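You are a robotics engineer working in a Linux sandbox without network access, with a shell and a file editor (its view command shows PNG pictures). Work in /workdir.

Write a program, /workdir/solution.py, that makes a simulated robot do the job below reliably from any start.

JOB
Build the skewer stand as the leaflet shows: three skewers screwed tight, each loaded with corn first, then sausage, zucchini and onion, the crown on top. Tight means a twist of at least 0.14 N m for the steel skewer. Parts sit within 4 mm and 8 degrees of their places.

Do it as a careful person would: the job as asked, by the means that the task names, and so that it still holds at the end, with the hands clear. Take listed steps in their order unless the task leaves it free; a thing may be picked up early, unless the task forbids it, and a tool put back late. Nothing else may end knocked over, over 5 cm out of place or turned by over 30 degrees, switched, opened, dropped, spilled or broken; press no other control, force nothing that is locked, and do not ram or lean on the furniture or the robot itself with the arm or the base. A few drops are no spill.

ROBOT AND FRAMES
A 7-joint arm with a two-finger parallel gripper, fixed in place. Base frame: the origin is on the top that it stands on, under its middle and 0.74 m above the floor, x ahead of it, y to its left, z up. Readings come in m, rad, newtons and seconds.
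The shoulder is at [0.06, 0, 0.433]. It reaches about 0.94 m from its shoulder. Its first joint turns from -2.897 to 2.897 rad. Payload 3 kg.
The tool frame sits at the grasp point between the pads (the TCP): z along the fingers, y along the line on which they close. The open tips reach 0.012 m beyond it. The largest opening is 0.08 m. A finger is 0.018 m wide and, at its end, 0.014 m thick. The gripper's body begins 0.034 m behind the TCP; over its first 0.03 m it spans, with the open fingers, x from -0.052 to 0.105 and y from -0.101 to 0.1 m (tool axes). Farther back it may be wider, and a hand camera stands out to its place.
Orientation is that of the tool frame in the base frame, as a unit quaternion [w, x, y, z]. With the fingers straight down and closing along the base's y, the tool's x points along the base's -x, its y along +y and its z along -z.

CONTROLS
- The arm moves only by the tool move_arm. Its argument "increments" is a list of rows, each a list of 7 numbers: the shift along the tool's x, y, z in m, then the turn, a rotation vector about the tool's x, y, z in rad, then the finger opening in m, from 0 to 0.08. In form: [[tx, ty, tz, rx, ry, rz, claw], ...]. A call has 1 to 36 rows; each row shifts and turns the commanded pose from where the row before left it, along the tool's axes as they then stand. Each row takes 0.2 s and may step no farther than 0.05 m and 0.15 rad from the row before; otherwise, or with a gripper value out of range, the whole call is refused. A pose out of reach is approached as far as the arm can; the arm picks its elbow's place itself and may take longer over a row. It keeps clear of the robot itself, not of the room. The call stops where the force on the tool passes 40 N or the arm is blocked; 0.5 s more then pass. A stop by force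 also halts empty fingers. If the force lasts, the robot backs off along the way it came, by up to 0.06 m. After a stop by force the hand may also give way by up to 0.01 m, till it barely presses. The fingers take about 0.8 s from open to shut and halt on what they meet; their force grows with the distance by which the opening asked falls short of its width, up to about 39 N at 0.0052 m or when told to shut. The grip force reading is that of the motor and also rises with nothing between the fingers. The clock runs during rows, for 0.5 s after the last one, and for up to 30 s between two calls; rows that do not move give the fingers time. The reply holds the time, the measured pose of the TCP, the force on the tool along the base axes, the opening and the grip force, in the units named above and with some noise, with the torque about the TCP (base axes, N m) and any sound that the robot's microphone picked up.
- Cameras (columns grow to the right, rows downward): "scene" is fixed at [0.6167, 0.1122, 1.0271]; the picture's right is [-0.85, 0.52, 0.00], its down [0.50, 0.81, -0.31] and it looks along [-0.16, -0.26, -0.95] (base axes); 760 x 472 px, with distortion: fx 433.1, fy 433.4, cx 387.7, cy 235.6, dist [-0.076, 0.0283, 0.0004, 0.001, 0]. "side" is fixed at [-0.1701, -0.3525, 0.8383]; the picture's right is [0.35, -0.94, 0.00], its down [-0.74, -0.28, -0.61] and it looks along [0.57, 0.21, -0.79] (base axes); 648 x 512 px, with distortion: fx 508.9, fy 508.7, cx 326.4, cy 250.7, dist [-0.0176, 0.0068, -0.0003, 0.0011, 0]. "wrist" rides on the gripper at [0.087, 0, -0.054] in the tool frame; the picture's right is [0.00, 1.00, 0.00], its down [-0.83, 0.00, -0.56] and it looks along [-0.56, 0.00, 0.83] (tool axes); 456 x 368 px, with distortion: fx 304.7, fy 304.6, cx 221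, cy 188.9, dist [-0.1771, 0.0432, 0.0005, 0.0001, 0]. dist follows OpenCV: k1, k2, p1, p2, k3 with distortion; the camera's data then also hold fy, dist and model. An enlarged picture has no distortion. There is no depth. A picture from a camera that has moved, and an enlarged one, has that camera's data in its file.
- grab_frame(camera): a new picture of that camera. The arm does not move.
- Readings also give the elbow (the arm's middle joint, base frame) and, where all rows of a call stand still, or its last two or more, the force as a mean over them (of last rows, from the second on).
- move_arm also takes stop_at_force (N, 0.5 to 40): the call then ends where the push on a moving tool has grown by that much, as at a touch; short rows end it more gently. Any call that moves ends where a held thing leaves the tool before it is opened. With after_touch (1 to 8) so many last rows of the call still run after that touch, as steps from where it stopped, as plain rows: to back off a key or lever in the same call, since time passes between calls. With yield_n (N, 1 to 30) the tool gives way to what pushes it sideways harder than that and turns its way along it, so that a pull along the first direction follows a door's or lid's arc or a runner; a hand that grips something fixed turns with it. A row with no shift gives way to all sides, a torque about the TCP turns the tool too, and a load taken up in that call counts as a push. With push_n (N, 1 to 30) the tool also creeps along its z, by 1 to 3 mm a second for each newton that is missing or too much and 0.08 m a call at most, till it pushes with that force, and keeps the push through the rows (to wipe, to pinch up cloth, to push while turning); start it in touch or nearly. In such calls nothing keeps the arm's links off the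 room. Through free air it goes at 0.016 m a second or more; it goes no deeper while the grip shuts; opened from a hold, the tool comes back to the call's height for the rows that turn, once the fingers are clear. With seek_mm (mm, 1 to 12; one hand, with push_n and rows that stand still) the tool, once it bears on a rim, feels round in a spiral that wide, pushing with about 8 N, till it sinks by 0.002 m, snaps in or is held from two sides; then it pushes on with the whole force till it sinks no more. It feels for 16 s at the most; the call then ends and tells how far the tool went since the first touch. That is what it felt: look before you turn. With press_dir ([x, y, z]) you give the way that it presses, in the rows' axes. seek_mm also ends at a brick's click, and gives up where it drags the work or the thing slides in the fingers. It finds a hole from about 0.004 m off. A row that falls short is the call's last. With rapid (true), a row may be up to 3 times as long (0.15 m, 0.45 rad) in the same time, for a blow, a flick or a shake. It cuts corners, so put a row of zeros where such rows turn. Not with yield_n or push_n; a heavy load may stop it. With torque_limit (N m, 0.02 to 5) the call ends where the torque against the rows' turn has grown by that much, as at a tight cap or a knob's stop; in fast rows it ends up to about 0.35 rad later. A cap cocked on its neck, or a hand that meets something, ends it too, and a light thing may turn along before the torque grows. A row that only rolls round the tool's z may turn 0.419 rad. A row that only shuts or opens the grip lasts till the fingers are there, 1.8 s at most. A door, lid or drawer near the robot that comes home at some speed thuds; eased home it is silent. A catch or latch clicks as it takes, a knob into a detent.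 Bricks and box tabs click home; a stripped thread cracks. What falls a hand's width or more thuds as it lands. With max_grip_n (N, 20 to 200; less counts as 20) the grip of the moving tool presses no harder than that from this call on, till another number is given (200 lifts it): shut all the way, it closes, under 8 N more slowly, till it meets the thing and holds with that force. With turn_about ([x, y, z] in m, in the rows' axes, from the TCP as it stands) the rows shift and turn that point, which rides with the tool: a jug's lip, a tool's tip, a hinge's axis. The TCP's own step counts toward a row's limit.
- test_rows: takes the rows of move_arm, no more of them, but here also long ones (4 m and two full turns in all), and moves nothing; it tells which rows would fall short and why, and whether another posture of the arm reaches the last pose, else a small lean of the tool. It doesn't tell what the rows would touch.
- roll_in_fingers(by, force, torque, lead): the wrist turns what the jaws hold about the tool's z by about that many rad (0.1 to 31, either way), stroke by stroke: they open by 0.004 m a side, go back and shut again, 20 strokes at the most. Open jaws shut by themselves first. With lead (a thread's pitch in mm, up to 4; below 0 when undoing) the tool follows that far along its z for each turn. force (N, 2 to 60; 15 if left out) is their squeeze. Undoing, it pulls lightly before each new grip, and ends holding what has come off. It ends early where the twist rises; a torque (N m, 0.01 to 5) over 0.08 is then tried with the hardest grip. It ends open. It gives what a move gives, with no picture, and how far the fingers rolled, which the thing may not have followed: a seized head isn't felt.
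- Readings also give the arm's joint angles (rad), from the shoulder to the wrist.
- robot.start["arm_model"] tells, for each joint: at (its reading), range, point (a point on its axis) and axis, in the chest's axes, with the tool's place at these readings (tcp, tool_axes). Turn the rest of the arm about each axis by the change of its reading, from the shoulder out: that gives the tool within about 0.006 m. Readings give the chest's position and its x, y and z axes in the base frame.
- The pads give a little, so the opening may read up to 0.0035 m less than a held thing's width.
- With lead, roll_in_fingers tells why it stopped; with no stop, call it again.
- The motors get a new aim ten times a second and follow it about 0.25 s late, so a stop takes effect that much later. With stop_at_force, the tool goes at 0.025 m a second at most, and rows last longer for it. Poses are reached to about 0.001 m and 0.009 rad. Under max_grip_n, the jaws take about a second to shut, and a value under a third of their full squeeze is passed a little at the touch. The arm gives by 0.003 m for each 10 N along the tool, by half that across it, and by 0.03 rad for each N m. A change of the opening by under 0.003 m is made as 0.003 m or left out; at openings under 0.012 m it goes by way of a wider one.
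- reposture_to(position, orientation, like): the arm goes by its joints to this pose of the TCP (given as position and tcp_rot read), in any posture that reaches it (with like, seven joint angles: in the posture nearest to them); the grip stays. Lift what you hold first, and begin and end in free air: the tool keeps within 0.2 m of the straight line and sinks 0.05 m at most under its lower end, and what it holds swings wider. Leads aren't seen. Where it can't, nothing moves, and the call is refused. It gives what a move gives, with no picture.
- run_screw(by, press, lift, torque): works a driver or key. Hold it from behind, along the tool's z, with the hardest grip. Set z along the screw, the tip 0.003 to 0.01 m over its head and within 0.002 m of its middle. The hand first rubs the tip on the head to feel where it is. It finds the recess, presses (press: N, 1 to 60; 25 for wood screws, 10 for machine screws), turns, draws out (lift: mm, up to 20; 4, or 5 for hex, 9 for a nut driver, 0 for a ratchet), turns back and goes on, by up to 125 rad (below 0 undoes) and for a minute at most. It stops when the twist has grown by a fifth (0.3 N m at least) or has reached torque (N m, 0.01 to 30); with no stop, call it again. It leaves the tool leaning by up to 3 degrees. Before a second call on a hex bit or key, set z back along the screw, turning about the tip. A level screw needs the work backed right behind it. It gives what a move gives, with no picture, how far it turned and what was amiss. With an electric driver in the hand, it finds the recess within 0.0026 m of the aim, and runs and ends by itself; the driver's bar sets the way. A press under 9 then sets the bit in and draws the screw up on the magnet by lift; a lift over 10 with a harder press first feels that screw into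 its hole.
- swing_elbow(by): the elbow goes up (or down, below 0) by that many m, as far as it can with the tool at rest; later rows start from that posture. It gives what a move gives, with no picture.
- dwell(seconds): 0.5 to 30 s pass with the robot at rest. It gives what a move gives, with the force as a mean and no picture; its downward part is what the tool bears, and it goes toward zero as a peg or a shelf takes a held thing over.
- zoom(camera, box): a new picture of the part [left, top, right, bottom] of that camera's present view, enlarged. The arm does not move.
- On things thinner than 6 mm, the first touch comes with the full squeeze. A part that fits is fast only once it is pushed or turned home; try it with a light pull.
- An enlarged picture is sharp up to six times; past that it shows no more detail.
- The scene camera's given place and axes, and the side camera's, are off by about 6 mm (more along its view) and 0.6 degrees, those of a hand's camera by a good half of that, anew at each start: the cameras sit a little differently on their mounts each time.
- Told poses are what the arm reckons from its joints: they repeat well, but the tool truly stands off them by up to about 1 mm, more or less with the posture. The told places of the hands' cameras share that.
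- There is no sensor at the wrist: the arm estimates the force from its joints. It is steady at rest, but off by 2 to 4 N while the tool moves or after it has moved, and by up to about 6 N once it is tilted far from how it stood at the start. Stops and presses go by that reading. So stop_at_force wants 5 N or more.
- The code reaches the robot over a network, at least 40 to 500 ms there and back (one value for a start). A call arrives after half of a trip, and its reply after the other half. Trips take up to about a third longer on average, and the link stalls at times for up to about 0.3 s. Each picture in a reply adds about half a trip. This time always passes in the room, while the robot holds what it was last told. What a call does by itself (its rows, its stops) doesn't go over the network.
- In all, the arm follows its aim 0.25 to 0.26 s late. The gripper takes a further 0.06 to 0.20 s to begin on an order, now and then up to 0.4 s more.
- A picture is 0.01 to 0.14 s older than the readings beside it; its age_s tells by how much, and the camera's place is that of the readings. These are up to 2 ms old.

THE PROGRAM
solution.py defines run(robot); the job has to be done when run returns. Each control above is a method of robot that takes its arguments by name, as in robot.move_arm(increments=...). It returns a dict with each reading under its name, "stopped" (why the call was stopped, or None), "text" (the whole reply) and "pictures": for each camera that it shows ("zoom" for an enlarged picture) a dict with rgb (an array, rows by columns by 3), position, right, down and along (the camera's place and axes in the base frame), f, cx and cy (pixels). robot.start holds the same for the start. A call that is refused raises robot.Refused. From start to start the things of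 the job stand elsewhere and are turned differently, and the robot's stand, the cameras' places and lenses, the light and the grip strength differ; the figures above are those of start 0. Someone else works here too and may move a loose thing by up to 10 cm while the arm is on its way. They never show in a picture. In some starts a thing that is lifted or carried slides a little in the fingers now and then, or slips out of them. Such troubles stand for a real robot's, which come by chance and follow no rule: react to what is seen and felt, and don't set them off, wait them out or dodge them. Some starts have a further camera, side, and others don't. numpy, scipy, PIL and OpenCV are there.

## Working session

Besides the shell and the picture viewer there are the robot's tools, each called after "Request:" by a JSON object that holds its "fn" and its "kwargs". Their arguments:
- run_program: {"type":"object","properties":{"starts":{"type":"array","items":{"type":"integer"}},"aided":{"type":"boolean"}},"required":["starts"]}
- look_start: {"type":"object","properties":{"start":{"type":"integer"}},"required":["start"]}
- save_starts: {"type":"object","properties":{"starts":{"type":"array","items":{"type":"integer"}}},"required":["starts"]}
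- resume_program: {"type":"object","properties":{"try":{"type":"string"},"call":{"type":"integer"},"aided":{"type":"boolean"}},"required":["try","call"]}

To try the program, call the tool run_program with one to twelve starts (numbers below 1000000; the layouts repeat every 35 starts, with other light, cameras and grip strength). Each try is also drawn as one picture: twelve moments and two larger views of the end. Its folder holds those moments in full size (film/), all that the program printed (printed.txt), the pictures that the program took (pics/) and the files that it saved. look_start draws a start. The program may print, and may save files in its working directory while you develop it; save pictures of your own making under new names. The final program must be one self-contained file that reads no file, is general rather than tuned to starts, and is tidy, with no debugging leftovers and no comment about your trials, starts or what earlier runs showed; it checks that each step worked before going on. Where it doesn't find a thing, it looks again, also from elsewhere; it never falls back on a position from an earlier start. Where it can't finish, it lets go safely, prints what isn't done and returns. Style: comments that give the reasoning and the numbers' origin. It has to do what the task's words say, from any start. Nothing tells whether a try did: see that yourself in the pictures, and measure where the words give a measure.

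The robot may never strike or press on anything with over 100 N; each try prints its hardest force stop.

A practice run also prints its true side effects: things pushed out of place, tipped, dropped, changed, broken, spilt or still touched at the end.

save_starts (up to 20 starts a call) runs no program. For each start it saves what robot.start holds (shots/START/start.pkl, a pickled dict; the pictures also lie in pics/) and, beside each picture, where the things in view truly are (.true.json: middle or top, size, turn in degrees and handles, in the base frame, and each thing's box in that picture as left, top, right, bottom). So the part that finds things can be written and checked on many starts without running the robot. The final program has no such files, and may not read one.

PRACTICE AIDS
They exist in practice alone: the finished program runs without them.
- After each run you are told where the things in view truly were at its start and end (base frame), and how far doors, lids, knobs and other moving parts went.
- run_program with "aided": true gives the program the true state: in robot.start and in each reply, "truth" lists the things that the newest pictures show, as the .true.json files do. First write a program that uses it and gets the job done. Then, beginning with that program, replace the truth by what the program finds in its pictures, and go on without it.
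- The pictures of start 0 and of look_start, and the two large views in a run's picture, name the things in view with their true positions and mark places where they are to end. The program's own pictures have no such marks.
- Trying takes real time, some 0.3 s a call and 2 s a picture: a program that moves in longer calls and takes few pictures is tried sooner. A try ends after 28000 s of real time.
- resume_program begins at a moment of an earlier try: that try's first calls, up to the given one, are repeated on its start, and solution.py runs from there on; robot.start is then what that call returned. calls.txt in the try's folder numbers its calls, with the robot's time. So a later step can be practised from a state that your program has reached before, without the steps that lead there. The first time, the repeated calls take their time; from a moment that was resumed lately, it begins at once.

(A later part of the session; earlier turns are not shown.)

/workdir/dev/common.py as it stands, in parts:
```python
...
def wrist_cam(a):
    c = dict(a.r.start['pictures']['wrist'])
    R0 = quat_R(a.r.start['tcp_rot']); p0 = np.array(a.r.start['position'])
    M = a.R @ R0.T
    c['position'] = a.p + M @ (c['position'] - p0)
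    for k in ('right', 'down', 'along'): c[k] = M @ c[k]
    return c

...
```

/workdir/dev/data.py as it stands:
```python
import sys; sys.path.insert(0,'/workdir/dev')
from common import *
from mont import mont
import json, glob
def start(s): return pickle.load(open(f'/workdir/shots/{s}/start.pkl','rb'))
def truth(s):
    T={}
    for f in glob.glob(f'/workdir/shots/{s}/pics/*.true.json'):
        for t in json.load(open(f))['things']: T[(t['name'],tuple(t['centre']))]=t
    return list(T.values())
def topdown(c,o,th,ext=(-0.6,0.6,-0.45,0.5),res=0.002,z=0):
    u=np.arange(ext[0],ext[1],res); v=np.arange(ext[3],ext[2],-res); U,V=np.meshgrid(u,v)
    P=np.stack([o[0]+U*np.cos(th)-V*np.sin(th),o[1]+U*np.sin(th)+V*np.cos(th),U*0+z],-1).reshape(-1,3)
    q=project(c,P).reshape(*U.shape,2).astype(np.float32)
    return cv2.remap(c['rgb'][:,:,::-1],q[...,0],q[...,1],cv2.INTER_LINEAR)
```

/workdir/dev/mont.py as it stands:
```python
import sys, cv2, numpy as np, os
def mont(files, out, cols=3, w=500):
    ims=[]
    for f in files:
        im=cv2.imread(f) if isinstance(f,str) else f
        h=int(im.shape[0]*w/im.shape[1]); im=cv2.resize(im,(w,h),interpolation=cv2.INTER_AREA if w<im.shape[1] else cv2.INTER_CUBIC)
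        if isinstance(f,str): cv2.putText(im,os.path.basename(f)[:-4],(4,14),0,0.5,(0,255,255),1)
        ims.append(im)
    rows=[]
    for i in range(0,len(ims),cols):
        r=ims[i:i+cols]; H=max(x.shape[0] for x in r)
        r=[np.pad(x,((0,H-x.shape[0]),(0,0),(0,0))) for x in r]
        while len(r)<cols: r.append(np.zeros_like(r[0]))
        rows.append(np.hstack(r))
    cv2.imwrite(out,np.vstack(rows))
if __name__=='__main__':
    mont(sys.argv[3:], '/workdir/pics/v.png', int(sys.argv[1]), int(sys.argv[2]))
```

View /workdir/pics/v.png

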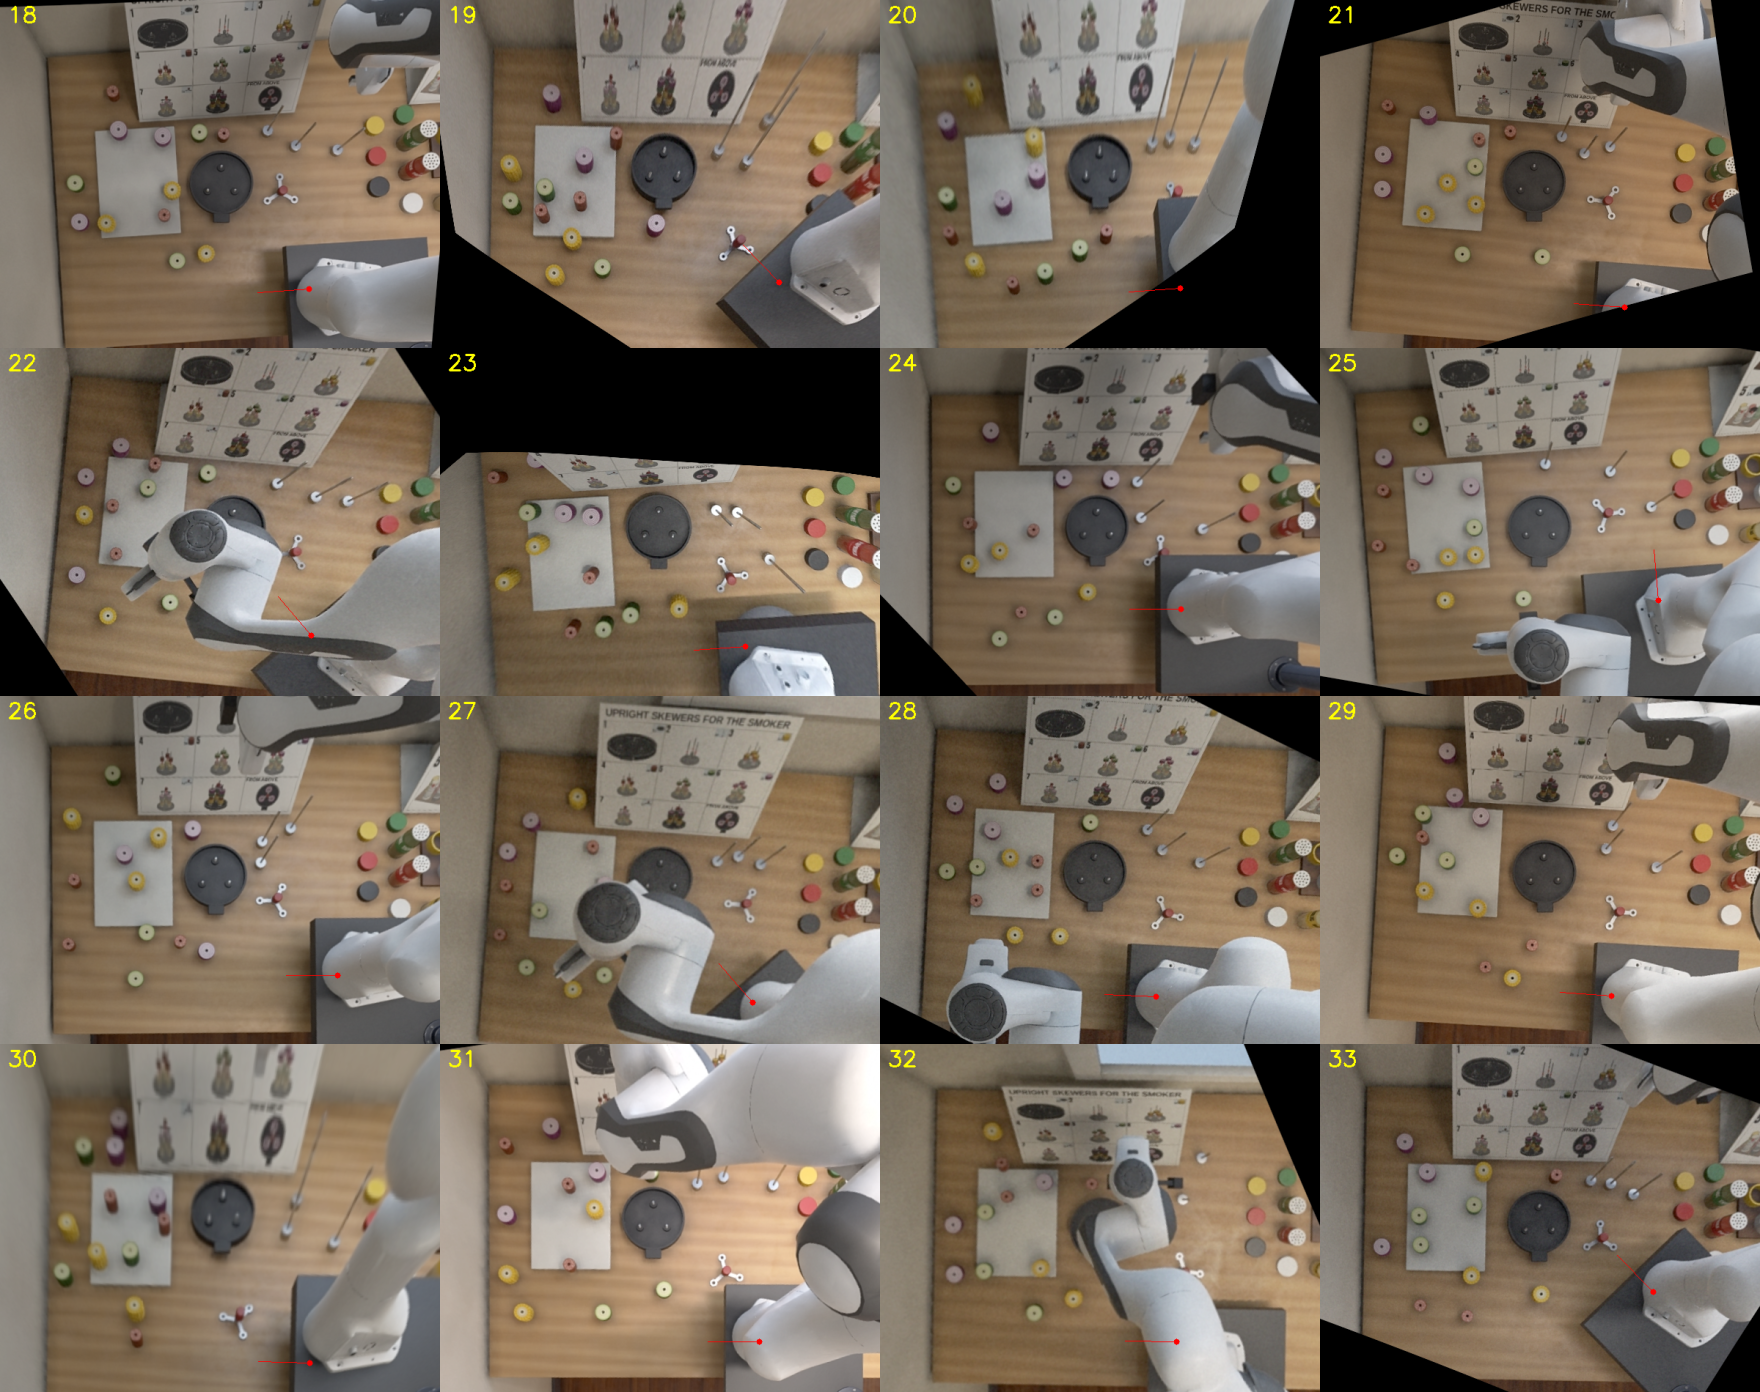

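```bash
cd /workdir; python3 - <<'EOF'
import sys; sys.path.insert(0,'dev')
from data import *
vis=[]
for s,cam in [(3,'scene'),(6,'scene'),(8,'scene'),(10,'scene'),(5,'scene'),(14,'scene'),(15,'scene'),(4,'scene'),(0,'side'),(24,'side'),(19,'side'),(33,'scene')]:
    d=start(s)
    im=topdown(d['pictures'][cam],(0,0),0,ext=(-0.4,0.4,-0.4,0.4),z=0.1)
    im=(255*(im/255.)**0.6).astype(np.uint8)
    for x in np.arange(-0.3,0.31,0.1):
        for y in np.arange(-0.3,0.31,0.1): cv2.circle(im,(int(round((x+.4)/.002)),int(round((.4-y)/.002))),2,(0,0,255),-1)
    cv2.putText(im,str(s),(10,30),0,1,(0,255,255),2); vis.append(im)
mont(vis,'pics/v.png',4,400)
EOF
```

```text
(no output)
```

View /workdir/pics/v.png

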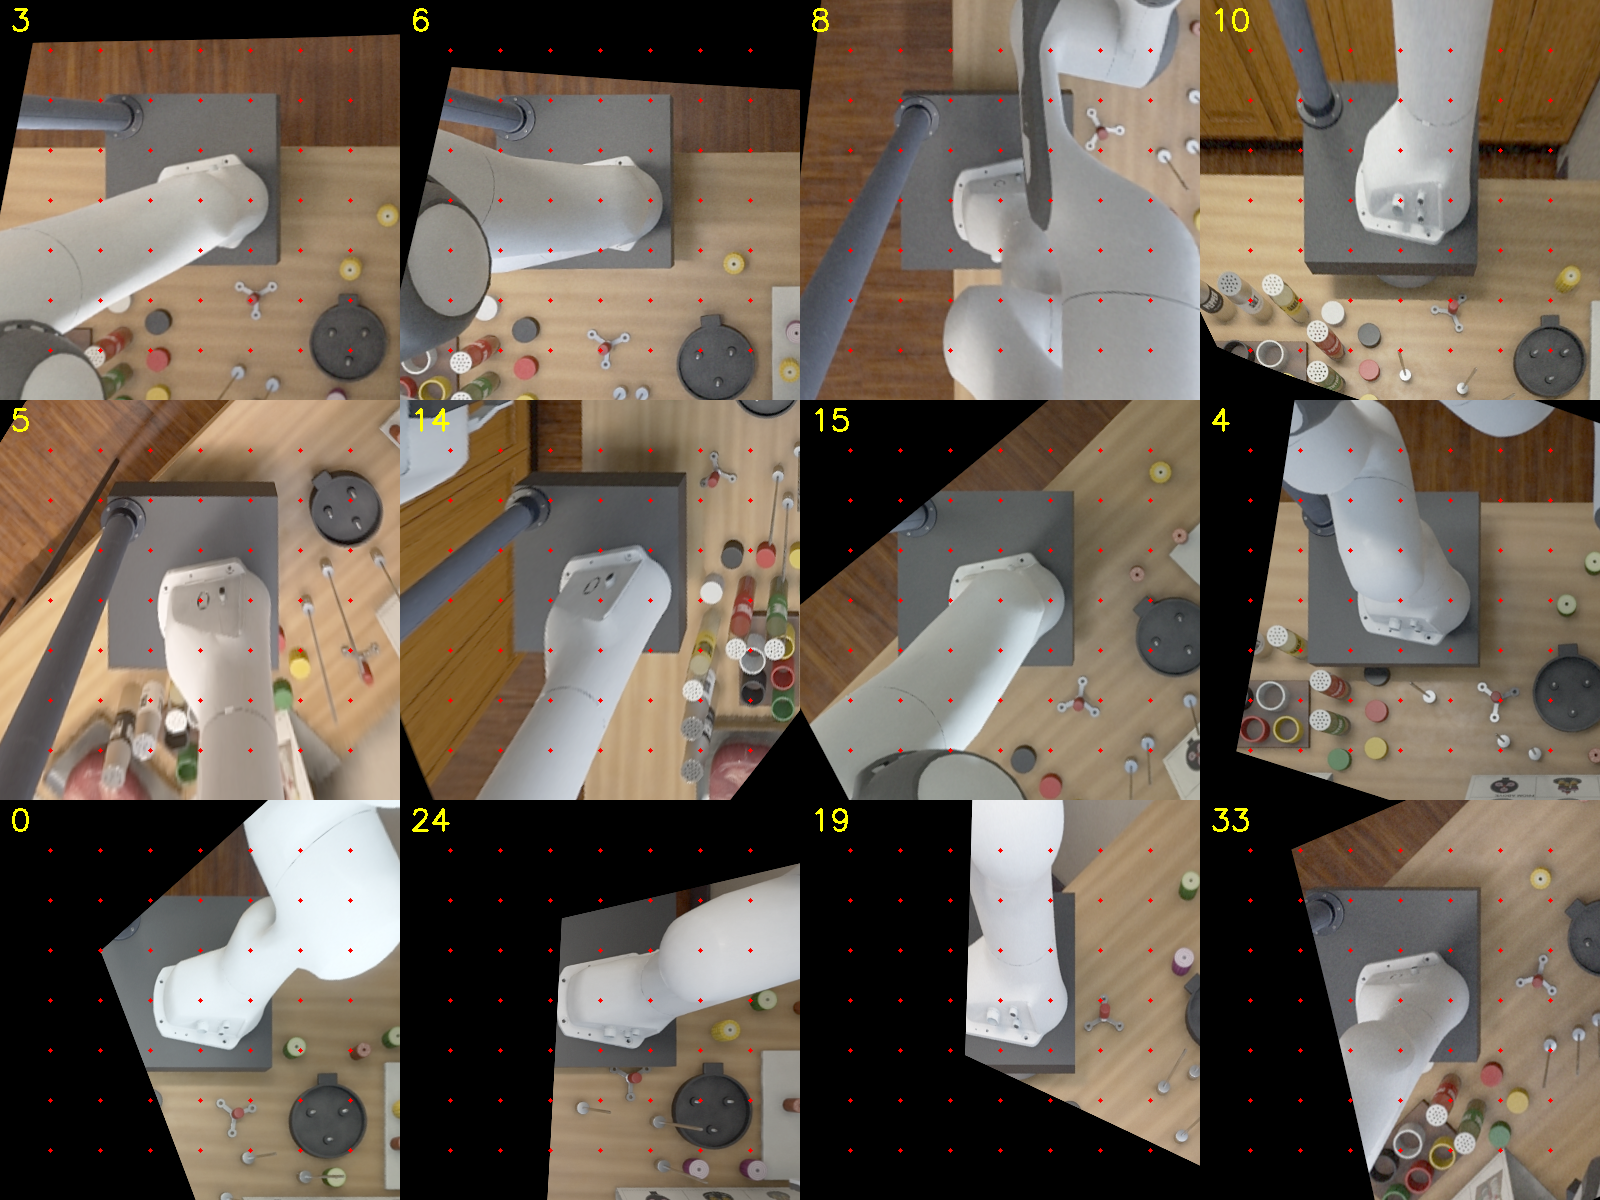

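```bash
cd /workdir; ls; ls dev runs; cat dev/common.py; cat dev/e9.py; cat dev/data.py dev/mont.py
```

```text
dev
pics
runs
shots
solution.py
start0
dev:
ba0.py
common.py
data.py
dims.py
e1.py
e2.py
e3.py
e4.py
e5.py
e6.py
e7.py
e8.py
e9.py
hand.py
mont.py

runs:
003_start1
004_start1
005_start1
006_start1
007_start1
008_start1
009_start2
010_start2
011_start1
012_start1
import numpy as np, cv2, pickle
from scipy.spatial.transform import Rotation as Rot

def quat_R(q):
    return Rot.from_quat([q[1], q[2], q[3], q[0]]).as_matrix()

def down(yaw=0.0, pitch=0.0):
    R0 = np.diag([-1.0, 1.0, -1.0])
    return Rot.from_euler('z', yaw).as_matrix() @ R0 @ Rot.from_euler('y', pitch).as_matrix()

class Arm:
    def __init__(s, robot):
        s.r = robot; s.last = robot.start; s.claw = robot.start['opening']
    @property
    def p(s): return np.array(s.last['position'])
    @property
    def R(s): return quat_R(s.last['tcp_rot'])
    def rows(s, poses, step=0.045, turn=0.14):
        p, R = s.p, s.R; out = []
        for (q, Q, claw) in poses:
            q = np.array(q, float)
            rv = Rot.from_matrix(R.T @ Q).as_rotvec()
            n = int(max(1, np.ceil(np.linalg.norm(q - p) / step), np.ceil(np.linalg.norm(rv) / turn)))
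            d = (q - p) / n; dR = Rot.from_rotvec(rv / n).as_matrix()
            for i in range(n):
                out.append([*map(float, R.T @ d), *map(float, rv / n), float(claw)])
                R = R @ dR
            p, R = q, Q
        return out
    def go(s, q, Q=None, claw=None, still=0, step=0.045, turn=0.14, **kw):
        if claw is not None: s.claw = claw
        rows = s.rows([(q, s.R if Q is None else Q, s.claw)], step, turn) + [[0,0,0,0,0,0,s.claw]]*still
        while rows:
            s.last = s.r.move_arm(increments=rows[:36], **kw); rows = rows[36:]
            if s.last['stopped']: break
        return s.last
    def show(s, tag=''):
        l = s.last
        print(tag, 't', l['time'], 'p', l['position'], 'q', l['tcp_rot'], 'F', l['wrist_force'], 'T', l['wrist_torque'], 'o', l['opening'], 'g', l['grip_force'], 'stop', l['stopped'])

def project(c, P):
    d = np.atleast_2d(P) - c['position']
    x = d @ c['right'] / (d @ c['along']); y = d @ c['down'] / (d @ c['along'])
    if 'dist' in c:
        k1, k2, p1, p2, k3 = c['dist']; r2 = x*x + y*y; g = 1 + r2*(k1 + r2*(k2 + r2*k3))
        x, y = x*g + 2*p1*x*y + p2*(r2 + 2*x*x), y*g + p1*(r2 + 2*y*y) + 2*p2*x*y
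    return np.stack([c['f']*x + c['cx'], c.get('fy', c['f'])*y + c['cy']], -1)

def wrist_cam(a):
    c = dict(a.r.start['pictures']['wrist'])
    R0 = quat_R(a.r.start['tcp_rot']); p0 = np.array(a.r.start['position'])
    M = a.R @ R0.T
    c['position'] = a.p + M @ (c['position'] - p0)
    for k in ('right', 'down', 'along'): c[k] = M @ c[k]
    return c

def zoom_at(a, P, size):
    c = wrist_cam(a); u, v = project(c, P)[0]
    w = c['f'] * size / np.linalg.norm(np.array(P) - c['position']) / 2; h = w * 368 / 456
    u = np.clip(u, w, 456 - w); v = np.clip(v, h, 368 - h)
    return a.r.zoom(camera='wrist', box=[int(u-w), int(v-h), int(u+w), int(v+h)])['pictures']['zoom']

def tr(a, name, near):
    c = [t for t in a.last['truth'] if t['name'] == name]
    if not c: return None
    t = min(c, key=lambda t: np.linalg.norm(np.array(t['centre'][:2]) - near[:2]))
    return t['centre'], t['yaw'], t['tilt']

def slanted(yaw, a=0.62, b=0.14):
    u = np.array([a, b, -1.0]); u /= np.linalg.norm(u)
    y = np.array([0, 1.0, 0]) - u * u[1]; y /= np.linalg.norm(y)
    z = -u; x = np.cross(y, z)
    return down(yaw) @ np.stack([x, y, z], 1).T
def run(robot):
    a = Arm(robot); a.claw = 0.04
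    st = np.array([0.1768, -0.353])
    def rep(tag, name, at):
        l = a.last
        print(tag, l['time'], l['position'], 'F', l['wrist_force'], l['opening'], l['grip_force'], tr(a, name, np.array(at)), (l['stopped'] or '')[:60], l['text'].split('\n')[12:])
    a.go(a.p + [0, 0, 0.19])
    Q = down(-np.pi/2)
    a.go([0.25, -0.3, 0.25], down(0)); a.go([0.25, -0.3, 0.25], Q)
    for name, P, w in (('corn wheel', [0.282, -0.208, 0.014], 0.0), ('sausage slice', [0.362, -0.224, 0.022], 0.0), ('zucchini slice', [0.461, -0.432, 0.02], 0.0), ('onion slice', [0.475, -0.304, 0.021], 0.0)):
        a.go([P[0], P[1], 0.23], Q, claw=0.065)
        a.go([P[0], P[1], P[2] + 0.004], Q); robot.grab_frame(camera='wrist')
        a.go(a.p, claw=w, still=1, max_grip_n=20); rep('shut', name, P)
        a.go([P[0], P[1], 0.23], Q); rep('up', name, P)
        a.go([*st, 0.2], Q); rep('over', name, st)
        robot.grab_frame(camera='wrist')
        a.go([*st, 0.143], Q, step=0.01, stop_at_force=6); rep('on', name, st)
        robot.grab_frame(camera='wrist')
        a.go(a.p, claw=0.06, still=3); rep('open', name, st)
        robot.grab_frame(camera='wrist')
        a.go([*st, 0.23], Q); rep('off', name, st)
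import sys; sys.path.insert(0,'/workdir/dev')
from common import *
from mont import mont
import json, glob
def start(s): return pickle.load(open(f'/workdir/shots/{s}/start.pkl','rb'))
def truth(s):
    T={}
    for f in glob.glob(f'/workdir/shots/{s}/pics/*.true.json'):
        for t in json.load(open(f))['things']: T[(t['name'],tuple(t['centre']))]=t
    return list(T.values())
def topdown(c,o,th,ext=(-0.6,0.6,-0.45,0.5),res=0.002,z=0):
    u=np.arange(ext[0],ext[1],res); v=np.arange(ext[3],ext[2],-res); U,V=np.meshgrid(u,v)
    P=np.stack([o[0]+U*np.cos(th)-V*np.sin(th),o[1]+U*np.sin(th)+V*np.cos(th),U*0+z],-1).reshape(-1,3)
    q=project(c,P).reshape(*U.shape,2).astype(np.float32)
    return cv2.remap(c['rgb'][:,:,::-1],q[...,0],q[...,1],cv2.INTER_LINEAR)
import sys, cv2, numpy as np, os
def mont(files, out, cols=3, w=500):
    ims=[]
    for f in files:
        im=cv2.imread(f) if isinstance(f,str) else f
        h=int(im.shape[0]*w/im.shape[1]); im=cv2.resize(im,(w,h),interpolation=cv2.INTER_AREA if w<im.shape[1] else cv2.INTER_CUBIC)
        if isinstance(f,str): cv2.putText(im,os.path.basename(f)[:-4],(4,14),0,0.5,(0,255,255),1)
        ims.append(im)
    rows=[]
    for i in range(0,len(ims),cols):
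        r=ims[i:i+cols]; H=max(x.shape[0] for x in r)
        r=[np.pad(x,((0,H-x.shape[0]),(0,0),(0,0))) for x in r]
        while len(r)<cols: r.append(np.zeros_like(r[0]))
        rows.append(np.hstack(r))
    cv2.imwrite(out,np.vstack(rows))
if __name__=='__main__':
    mont(sys.argv[3:], '/workdir/pics/v.png', int(sys.argv[1]), int(sys.argv[2]))
```

```bash
cd /workdir; cat dev/ba0.py; cat dev/dims.py; cat shots/0/pics/000_scene.true.json | head -80
```

```text
import sys; sys.path.insert(0,'dev')
from common import *
from scipy.optimize import least_squares
log=pickle.load(open('runs/004_start1/log.pkl','rb'))
pan=np.array([0.214,-0.361]); 
def studs(x,y,th,R,z): return np.array([[x+R*np.cos(th+k*2*np.pi/3),y+R*np.sin(th+k*2*np.pi/3),z] for k in range(3)])
S=studs(0.214,-0.3725,np.radians(-88),0.043,0.025)
def circ(P,r,z,n=48):
    t=np.arange(n)*2*np.pi/n
    return np.stack([P[0]+r*np.cos(t),P[1]+r*np.sin(t),np.full(n,z)],1)
obs=[];vis=[]
for i,(l,c) in enumerate(log):
    g=np.log(cv2.GaussianBlur(c['rgb'].astype(np.float32).mean(2),(0,0),1.0)+10)
    gx=cv2.Sobel(g,cv2.CV_32F,1,0)/8; gy=cv2.Sobel(g,cv2.CV_32F,0,1)/8
    im=c['rgb'][:,:,::-1].copy()
    for k,P in enumerate(S):
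        pts=np.vstack([project(c,circ(P,0.0023,0.025)),project(c,circ(P,0.003,0.0235)),project(c,circ(P,0.003,0.017))])
        hull=cv2.convexHull(pts.astype(np.float32))[:,0]
        seg=np.roll(hull,-1,0)-hull; L=np.linalg.norm(seg,axis=1); cs=np.r_[0,np.cumsum(L)]
        s=np.arange(0,cs[-1],1.0); j=np.searchsorted(cs,s,'right')-1
        q=hull[j]+seg[j]*((s-cs[j])/L[j])[:,None]; n=np.stack([seg[j,1],-seg[j,0]],1)/L[j][:,None]
        if ((q-q.mean(0))*n).sum()<0: n=-n
        up=project(c,P)[0]-project(c,P-[0,0,0.01])[0]; up/=np.linalg.norm(up)
        keep=n@up>-0.3; q=q[keep]; n=n[keep]
        best=(0,0,0)
        for step,rng,c0 in ((1,30,None),(0.2,1.2,1)):
            d=np.arange(-rng,rng+1e-6,step); D=np.stack(np.meshgrid(d,d),-1).reshape(-1,2)+best[1:]
            X=(q[None]+D[:,None]).astype(np.float32)
            sc=-(cv2.remap(gx,X[...,0],X[...,1],1)*n[:,0]+cv2.remap(gy,X[...,0],X[...,1],1)*n[:,1])
            sc=np.clip(sc,-.1,.15).mean(1); b=sc.argmax(); best=(sc[b],*D[b])
        uv=project(c,P)[0]+best[1:]
        if best[0]>0.05 and 8<uv[0]<448 and 20<uv[1]<360:
            obs.append((i,k,uv))
            for p in q+best[1:]: cv2.circle(im,tuple(np.round(p).astype(int)),0,(0,0,255))
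        print(i,k,np.round(best,2))
    vis.append(im)
from mont import mont; mont(vis,'pics/v.png',3,520)
def res(x):
    S=studs(x[0],x[1],x[2],x[3],0.025); r=[]
    for i,k,uv in obs:
        l,c=log[i]; R=quat_R(l['tcp_rot']); c=dict(c)
        c['position']=c['position']+R@x[4:7]; M=Rot.from_rotvec(R@x[7:10]).as_matrix()
        for a in('right','down','along'): c[a]=M@c[a]
        r+=list((project(c,S[k])[0]-uv)/c['f']*np.linalg.norm(S[k]-c['position'])*1000)
    return np.array(r+list(x[4:7]/0.004*0.1)+list(x[7:10]/0.006*0.1))
o=least_squares(res,[0.214,-0.3725,np.radians(-88),0.043,0,0,0,0,0,0],x_scale=0.001)
print(np.round(o.x,5), np.degrees(o.x[2]), np.round(o.fun,2)); print(studs(*o.x[:4],0.025))
import sys; sys.path.insert(0,'dev')
from common import *
from mont import mont
import json
Mc=np.array([[0,1,0],[-0.8269,0,-0.5623],[-0.5623,0,0.8269]]).T
def load(f, cal=(-7.61e-3,-3.07e-3,6.48e-3,-5.38e-3,3.01e-3,1.8e-4)):
    c={k:(np.array(v) if isinstance(v,list) else v) for k,v in json.load(open(f[:-4]+'.json')).items()}
    c['rgb']=cv2.imread(f)[:,:,::-1]
    R=np.stack([c['right'],c['down'],c['along']],1)@Mc.T
    c['position']=c['position']+R@np.array(cal[:3]); M=Rot.from_rotvec(R@np.array(cal[3:])).as_matrix()
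    for a in('right','down','along'): c[a]=M@c[a]
    return c
def circ(P,r,z,n=60):
    t=np.arange(n)*2*np.pi/n
    return np.stack([P[0]+r*np.cos(t),P[1]+r*np.sin(t),np.full(n,z)],1)
def draw(c,L,s=2,gam=0.7):
    im=cv2.resize((255*(c['rgb'][:,:,::-1]/255.)**gam).astype(np.uint8),None,fx=s,fy=s,interpolation=cv2.INTER_CUBIC)
    for pts in L:
        for q in project(c,pts): cv2.circle(im,tuple(np.round((q+0.5)*s-0.5).astype(int)),1,(0,0,255),-1)
    return im
if __name__=='__main__':
    d='runs/004_start1/pics/'; sk=(0.068,-0.425); pan=(0.2138,-0.3728); S=[(0.2153,-0.4146),(0.2492,-0.3506),(0.1768,-0.3532)]
    N=[circ(sk,0.013,0.018),circ(sk,0.014,0.0),circ(sk,0.003,0.018,12),circ(sk,0.003,0.148,12),circ(sk,0.0005,0.156,4)]
    PP=[circ(pan,0.085,0.016,200),circ(pan,0.08,0.016,200),circ(pan,0.085,0,200),circ(pan,0.079,0.008,200)]+[circ(s,0.011,z,30) for s in S for z in (0.008,0.014)]
    vis=[draw(load(d+'024_zoom.png'),N),draw(load(d+'023_zoom.png'),N),draw(load(d+'017_zoom.png'),PP),draw(load('runs/003_start1/pics/013_zoom.png'),PP)]
    mont(vis,'pics/v.png',2,800)
{"time_s": 0.0, "things": [{"name": "skewer pan", "centre": [0.311, -0.214, 0.013], "size": [0.17, 0.193, 0.025], "yaw": -178.0, "tilt": 0, "foot_top_z": [0.0, 0.025], "box": [384, 166, 452, 234]}, {"name": "corn wheel", "centre": [0.707, -0.281, 0.014], "size": [0.046, 0.044, 0.028], "yaw": -23.0, "tilt": 0, "foot_top_z": [0.0, 0.028], "box": [259, 245, 279, 266]}, {"name": "sausage slice", "centre": [0.471, -0.276, 0.022], "size": [0.033, 0.031, 0.026], "yaw": 126.0, "tilt": 0, "foot_top_z": [0.009, 0.035], "box": [347, 202, 360, 217]}, {"name": "zucchini slice", "centre": [0.465, -0.035, 0.011], "size": [0.044, 0.042, 0.022], "yaw": 60.0, "tilt": 0, "foot_top_z": [0.0, 0.022], "box": [397, 281, 416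, 300]}, {"name": "onion slice", "centre": [0.632, -0.387, 0.019], "size": [0.047, 0.045, 0.024], "yaw": -56.0, "tilt": 20, "foot_top_z": [-0.003, 0.042], "box": [266, 196, 287, 216]}, {"name": "corn wheel", "centre": [0.524, 0.043, 0.014], "size": [0.046, 0.044, 0.028], "yaw": 74.0, "tilt": 0, "foot_top_z": [0.0, 0.028], "box": [393, 321, 413, 343]}, {"name": "sausage slice", "centre": [0.675, -0.047, 0.013], "size": [0.033, 0.031, 0.026], "yaw": -151.0, "tilt": 0, "foot_top_z": [0.0, 0.026], "box": [320, 324, 335, 340]}, {"name": "zucchini slice", "centre": [0.236, -0.06, 0.011], "size": [0.044, 0.042, 0.022], "yaw": 119.0, "tilt": 0, "foot_top_z": [0.0, 0.022], "box": [470, 225, 489, 244]}, {"name": "onion slice", "centre": [0.615, -0.163, 0.021], "size": [0.047, 0.045, 0.024], "yaw": 67.0, "tilt": 0, "foot_top_z": [0.009, 0.033], "box": [315, 267, 335, 287]}, {"name": "corn wheel", "centre": [0.481, -0.198, 0.023], "size": [0.046, 0.044, 0.028], "yaw": 106.0, "tilt": 0, "foot_top_z": [0.009, 0.037], "box": [357, 226, 376, 247]}, {"name": "sausage slice", "centre": [0.385, -0.068, 0.013], "size": [0.033, 0.031, 0.026], "yaw": 84.0, "tilt": 0, "foot_top_z": [0.0, 0.026], "box": [421, 255, 434, 270]}, {"name": "zucchini slice", "centre": [0.325, -0.352, 0.011], "size": [0.044, 0.042, 0.022], "yaw": 179.0, "tilt": 0, "foot_top_z": [0.0, 0.022], "box": [379, 152, 395, 171]}, {"name": "onion slice", "centre": [0.573, -0.042, 0.012], "size": [0.047, 0.045, 0.024], "yaw": -84.0, "tilt": 0, "foot_top_z": [0.0, 0.024], "box": [356, 301, 376, 322]}, {"name": "skewer crown", "centre": [0.102, -0.22, 0.017], "size": [0.094, 0.084, 0.034], "yaw": 171.0, "tilt": 0, "foot_top_z": [0.0, 0.034], "box": [474, 149, 506, 181]}, {"name": "steel skewer", "centre": [0.259, -0.351, 0.078], "size":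 [0.028, 0.028, 0.156], "yaw": -152.0, "tilt": 0, "foot_top_z": [0.0, 0.156], "box": [403, 119, 414, 157]}, {"name": "steel skewer", "centre": [0.13, -0.308, 0.078], "size": [0.028, 0.028, 0.156], "yaw": -179.0, "tilt": 0, "foot_top_z": [0.0, 0.156], "box": [452, 108, 469, 147]}]}
```

View /workdir/start0/pics/000_scene.png

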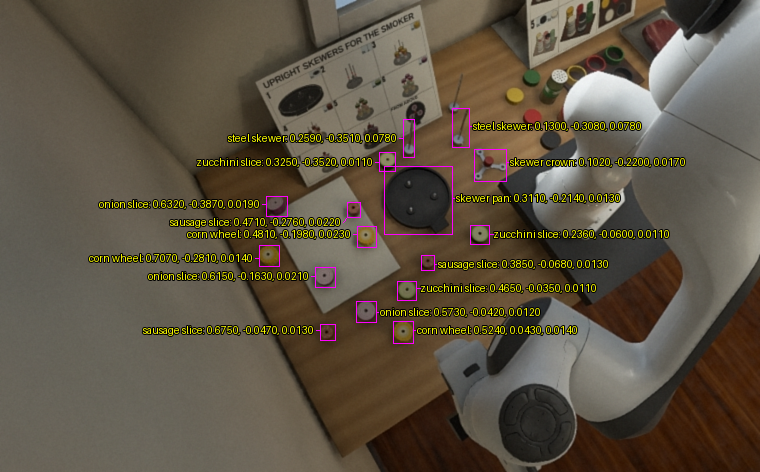

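View /workdir/start0/pics/000_wrist.png

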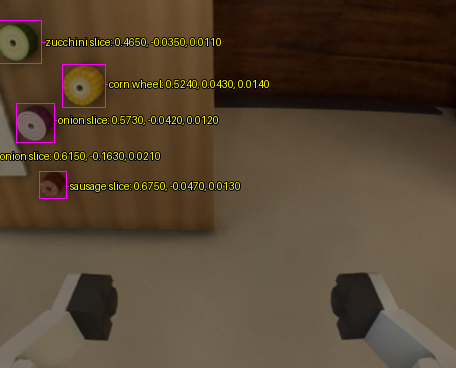

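```bash
cd /workdir; python3 - <<'E'
import sys; sys.path.insert(0,'dev')
from data import *
for s in range(35):
    st=start(s); T=truth(s)
    pan=[t for t in T if t['name']=='skewer pan'][0]
    c=st['pictures']['scene']
    print(s, list(st['pictures']), np.round(st['position'],2), np.round(st['tcp_rot'],2), 'pan',pan['centre'][:2],pan['yaw'], 'cam',np.round(c['position'],2), c['rgb'].shape, round(c['f']), len(T))
print(start(0)['arm_model'])
E
python3 dev/mont.py 4 480 shots/{1,2,3,4,5,6,7,8,9,10,11,12}/pics/000_scene.png
```

```text
0 ['scene', 'wrist', 'side'] [0.52 0.22 0.33] [0. 0. 1. 0.] pan [0.311, -0.214] -178.0 cam [0.62 0.11 1.03] (472, 760, 3) 433 16
1 ['scene', 'wrist', 'side'] [ 0.52 -0.02  0.32] [0. 0. 1. 0.] pan [0.214, -0.361] -178.0 cam [ 0.33 -0.05  1.08] (472, 760, 3) 595 16
2 ['scene', 'wrist', 'side'] [0.52 0.22 0.33] [0. 0. 1. 0.] pan [0.42, 0.047] -135.0 cam [0.22 0.65 0.55] (472, 760, 3) 413 16
3 ['scene', 'wrist', 'side'] [ 0.24 -0.42  0.26] [0. 0. 1. 0.] pan [0.28, -0.313] 180.0 cam [0.42 0.13 1.05] (472, 760, 3) 447 16
4 ['scene', 'wrist', 'side'] [ 0.48 -0.03  0.29] [0. 0. 1. 0.] pan [0.338, -0.161] -175.0 cam [ 0.3  -0.37  1.08] (472, 760, 3) 595 16
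5 ['scene', 'wrist', 'side'] [0.41 0.38 0.26] [0. 0. 1. 0.] pan [0.322, 0.11] -141.0 cam [0.05 0.65 0.55] (472, 760, 3) 334 16
6 ['scene', 'wrist', 'side'] [ 0.15 -0.42  0.33] [0. 0. 1. 0.] pan [0.223, -0.344] -174.0 cam [0.35 0.05 1.04] (472, 760, 3) 509 16
7 ['scene', 'wrist', 'side'] [ 0.32 -0.28  0.34] [-0.  0.  1.  0.] pan [0.312, -0.311] -176.0 cam [ 0.5  -0.36  1.06] (472, 760, 3) 329 16
8 ['scene', 'wrist', 'side'] [0.17 0.5  0.29] [0. 0. 1. 0.] pan [0.289, 0.331] -92.0 cam [0.01 0.54 1.07] (472, 760, 3) 329 16
9 ['scene', 'wrist', 'side'] [ 0.48 -0.05  0.27] [0. 0. 1. 0.] pan [0.32, -0.313] -169.0 cam [ 0.63 -0.03  1.03] (472, 760, 3) 386 16
10 ['scene', 'wrist', 'side'] [0.48 0.02 0.27] [0. 0. 1. 0.] pan [0.344, -0.277] -178.0 cam [ 0.05 -0.5   0.55] (472, 760, 3) 307 16
11 ['scene', 'wrist', 'side'] [ 0.28 -0.38  0.33] [0. 0. 1. 0.] pan [0.377, -0.297] -176.0 cam [0.57 0.05 0.98] (472, 760, 3) 491 16
12 ['scene', 'wrist', 'side'] [ 0.32 -0.32  0.31] [0. 0. 1. 0.] pan [0.33, -0.313] 180.0 cam [ 0.53 -0.31  1.39] (472, 760, 3) 577 16
13 ['scene', 'wrist', 'side'] [ 0.37 -0.25  0.29] [0. 0. 1. 0.] pan [0.28, -0.313] 180.0 cam [ 0.56 -0.56  1.37] (472, 760, 3) 595 16
14 ['scene', 'wrist', 'side'] [0.01 0.54 0.28] [0. 0. 1. 0.] pan [0.305, 0.389] -91.0 cam [0.4  0.65 0.55] (472, 760, 3) 269 16
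15 ['scene', 'wrist', 'side'] [ 0.47 -0.25  0.31] [0. 0. 1. 0.] pan [0.349, -0.094] -134.0 cam [0.26 0.23 1.02] (472, 760, 3) 425 16
16 ['scene', 'wrist', 'side'] [0.31 0.37 0.33] [0. 0. 1. 0.] pan [0.345, 0.317] -76.0 cam [ 0.4  -0.5   0.55] (472, 760, 3) 413 16
17 ['scene', 'wrist', 'side'] [0.52 0.03 0.33] [0. 0. 1. 0.] pan [0.473, -0.004] -126.0 cam [0.22 0.65 0.55] (472, 760, 3) 381 16
18 ['scene', 'wrist', 'side'] [ 0.03 -0.5   0.24] [0. 0. 1. 0.] pan [0.282, -0.305] 176.0 cam [ 0.43 -0.05  1.01] (472, 760, 3) 522 16
19 ['scene', 'wrist', 'side'] [ 0.51 -0.03  0.31] [0. 0. 1. 0.] pan [0.48, 0.046] -134.0 cam [0.22 0.5  0.55] (472, 760, 3) 329 16
20 ['scene', 'wrist', 'side'] [ 0.35 -0.33  0.3 ] [0. 0. 1. 0.] pan [0.259, -0.301] 176.0 cam [0.4  0.5  0.71] (472, 760, 3) 302 16
21 ['scene', 'wrist', 'side'] [ 0.18 -0.53  0.27] [0. 0. 1. 0.] pan [0.315, -0.322] -176.0 cam [ 0.39 -0.09  1.04] (472, 760, 3) 595 16
22 ['scene', 'wrist', 'side'] [0.49 0.26 0.25] [ 0. -0.  1.  0.] pan [0.439, 0.007] -130.0 cam [0.49 0.42 1.02] (472, 760, 3) 458 16
23 ['scene', 'wrist', 'side'] [ 0.49 -0.02  0.27] [0. 0. 1. 0.] pan [0.27, -0.331] 176.0 cam [ 0.22 -0.5   0.55] (472, 760, 3) 269 16
24 ['scene', 'wrist', 'side'] [ 0.17 -0.35  0.34] [0. 0. 1. 0.] pan [0.28, -0.213] 180.0 cam [0.58 0.07 1.04] (472, 760, 3) 472 16
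25 ['scene', 'wrist', 'side'] [0.02 0.37 0.27] [0. 0. 1. 0.] pan [0.277, 0.306] -95.0 cam [0.09 0.42 1.04] (472, 760, 3) 482 16
26 ['scene', 'wrist', 'side'] [ 0.38 -0.39  0.34] [ 0. -0.  1.  0.] pan [0.38, -0.263] 180.0 cam [0.55 0.14 1.  ] (472, 760, 3) 476 16
27 ['scene', 'wrist', 'side'] [0.44 0.22 0.34] [0. 0. 1. 0.] pan [0.48, -0.031] -131.0 cam [0.39 0.28 1.05] (472, 760, 3) 387 16
28 ['scene', 'wrist', 'side'] [ 0.48 -0.01  0.32] [ 0. -0.  1.  0.] pan [0.229, -0.313] -177.0 cam [ 0.45 -0.07  1.04] (472, 760, 3) 482 16
29 ['scene', 'wrist', 'side'] [ 0.12 -0.49  0.25] [ 0. -0.  1.  0.] pan [0.277, -0.305] -176.0 cam [ 0.37 -0.06  1.01] (472, 760, 3) 495 16
30 ['scene', 'wrist', 'side'] [ 0.28 -0.38  0.26] [ 0. -0.  1.  0.] pan [0.312, -0.366] -179.0 cam [0.4  0.5  0.71] (472, 760, 3) 320 16
31 ['scene', 'wrist', 'side'] [ 0.34 -0.37  0.31] [0. 0. 1. 0.] pan [0.33, -0.313] 180.0 cam [0.32 0.09 1.05] (472, 760, 3) 501 16
32 ['scene', 'wrist', 'side'] [ 0.2  -0.44  0.24] [-0. -0.  1.  0.] pan [0.275, -0.31] -179.0 cam [ 0.21 -0.39  1.43] (472, 760, 3) 461 16
33 ['scene', 'wrist', 'side'] [ 0.45 -0.19  0.26] [0. 0. 1. 0.] pan [0.402, 0.098] -134.0 cam [0.37 0.43 0.99] (472, 760, 3) 537 16
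34 ['scene', 'wrist', 'side'] [0.2  0.42 0.29] [0. 0. 1. 0.] pan [0.339, 0.11] 38.0 cam [0.27 0.54 1.06] (472, 760, 3) 401 16
{'at': [0.43668, 0.01117, 0.00471, 2.33979, 0.0, 0.79081, 0.44104], 'range': [[-2.86234, 2.86234], [-1.72788, 1.72788], [-2.86234, 2.86234], [0.10472, 3.03687], [-2.86234, 2.86234], [-0.57596, 3.12414], [-3.64774, 2.07694]], 'point': [[0.06, 0.0, 0.0], [0.06, 0.0, 0.0], [0.0632, 0.0015, 0.316], [0.1378, 0.0367, 0.3151], [0.437, 0.1782, 0.1036], [0.437, 0.1782, 0.1036], [0.5166, 0.2158, -0.0034]], 'axis': [[0.0, 0.0, 1.0], [-0.423, 0.9062, 0.0], [0.0101, 0.0047, 0.9999], [-0.4273, 0.9041, 0.0001], [0.6426, 0.3038, -0.7034], [-0.4273, 0.9041, 0.0], [-0.0001, -0.0001, -1.0]], 'slides': [False, False, False, False, False, False, False], 'tcp': [0.5165, 0.2158, -0.1034], 'tool_axes': [[-1.0, -0.0005, 0.0001], [-0.0005, 1.0, -0.0001], [-0.0001, -0.0001, -1.0]]}
```

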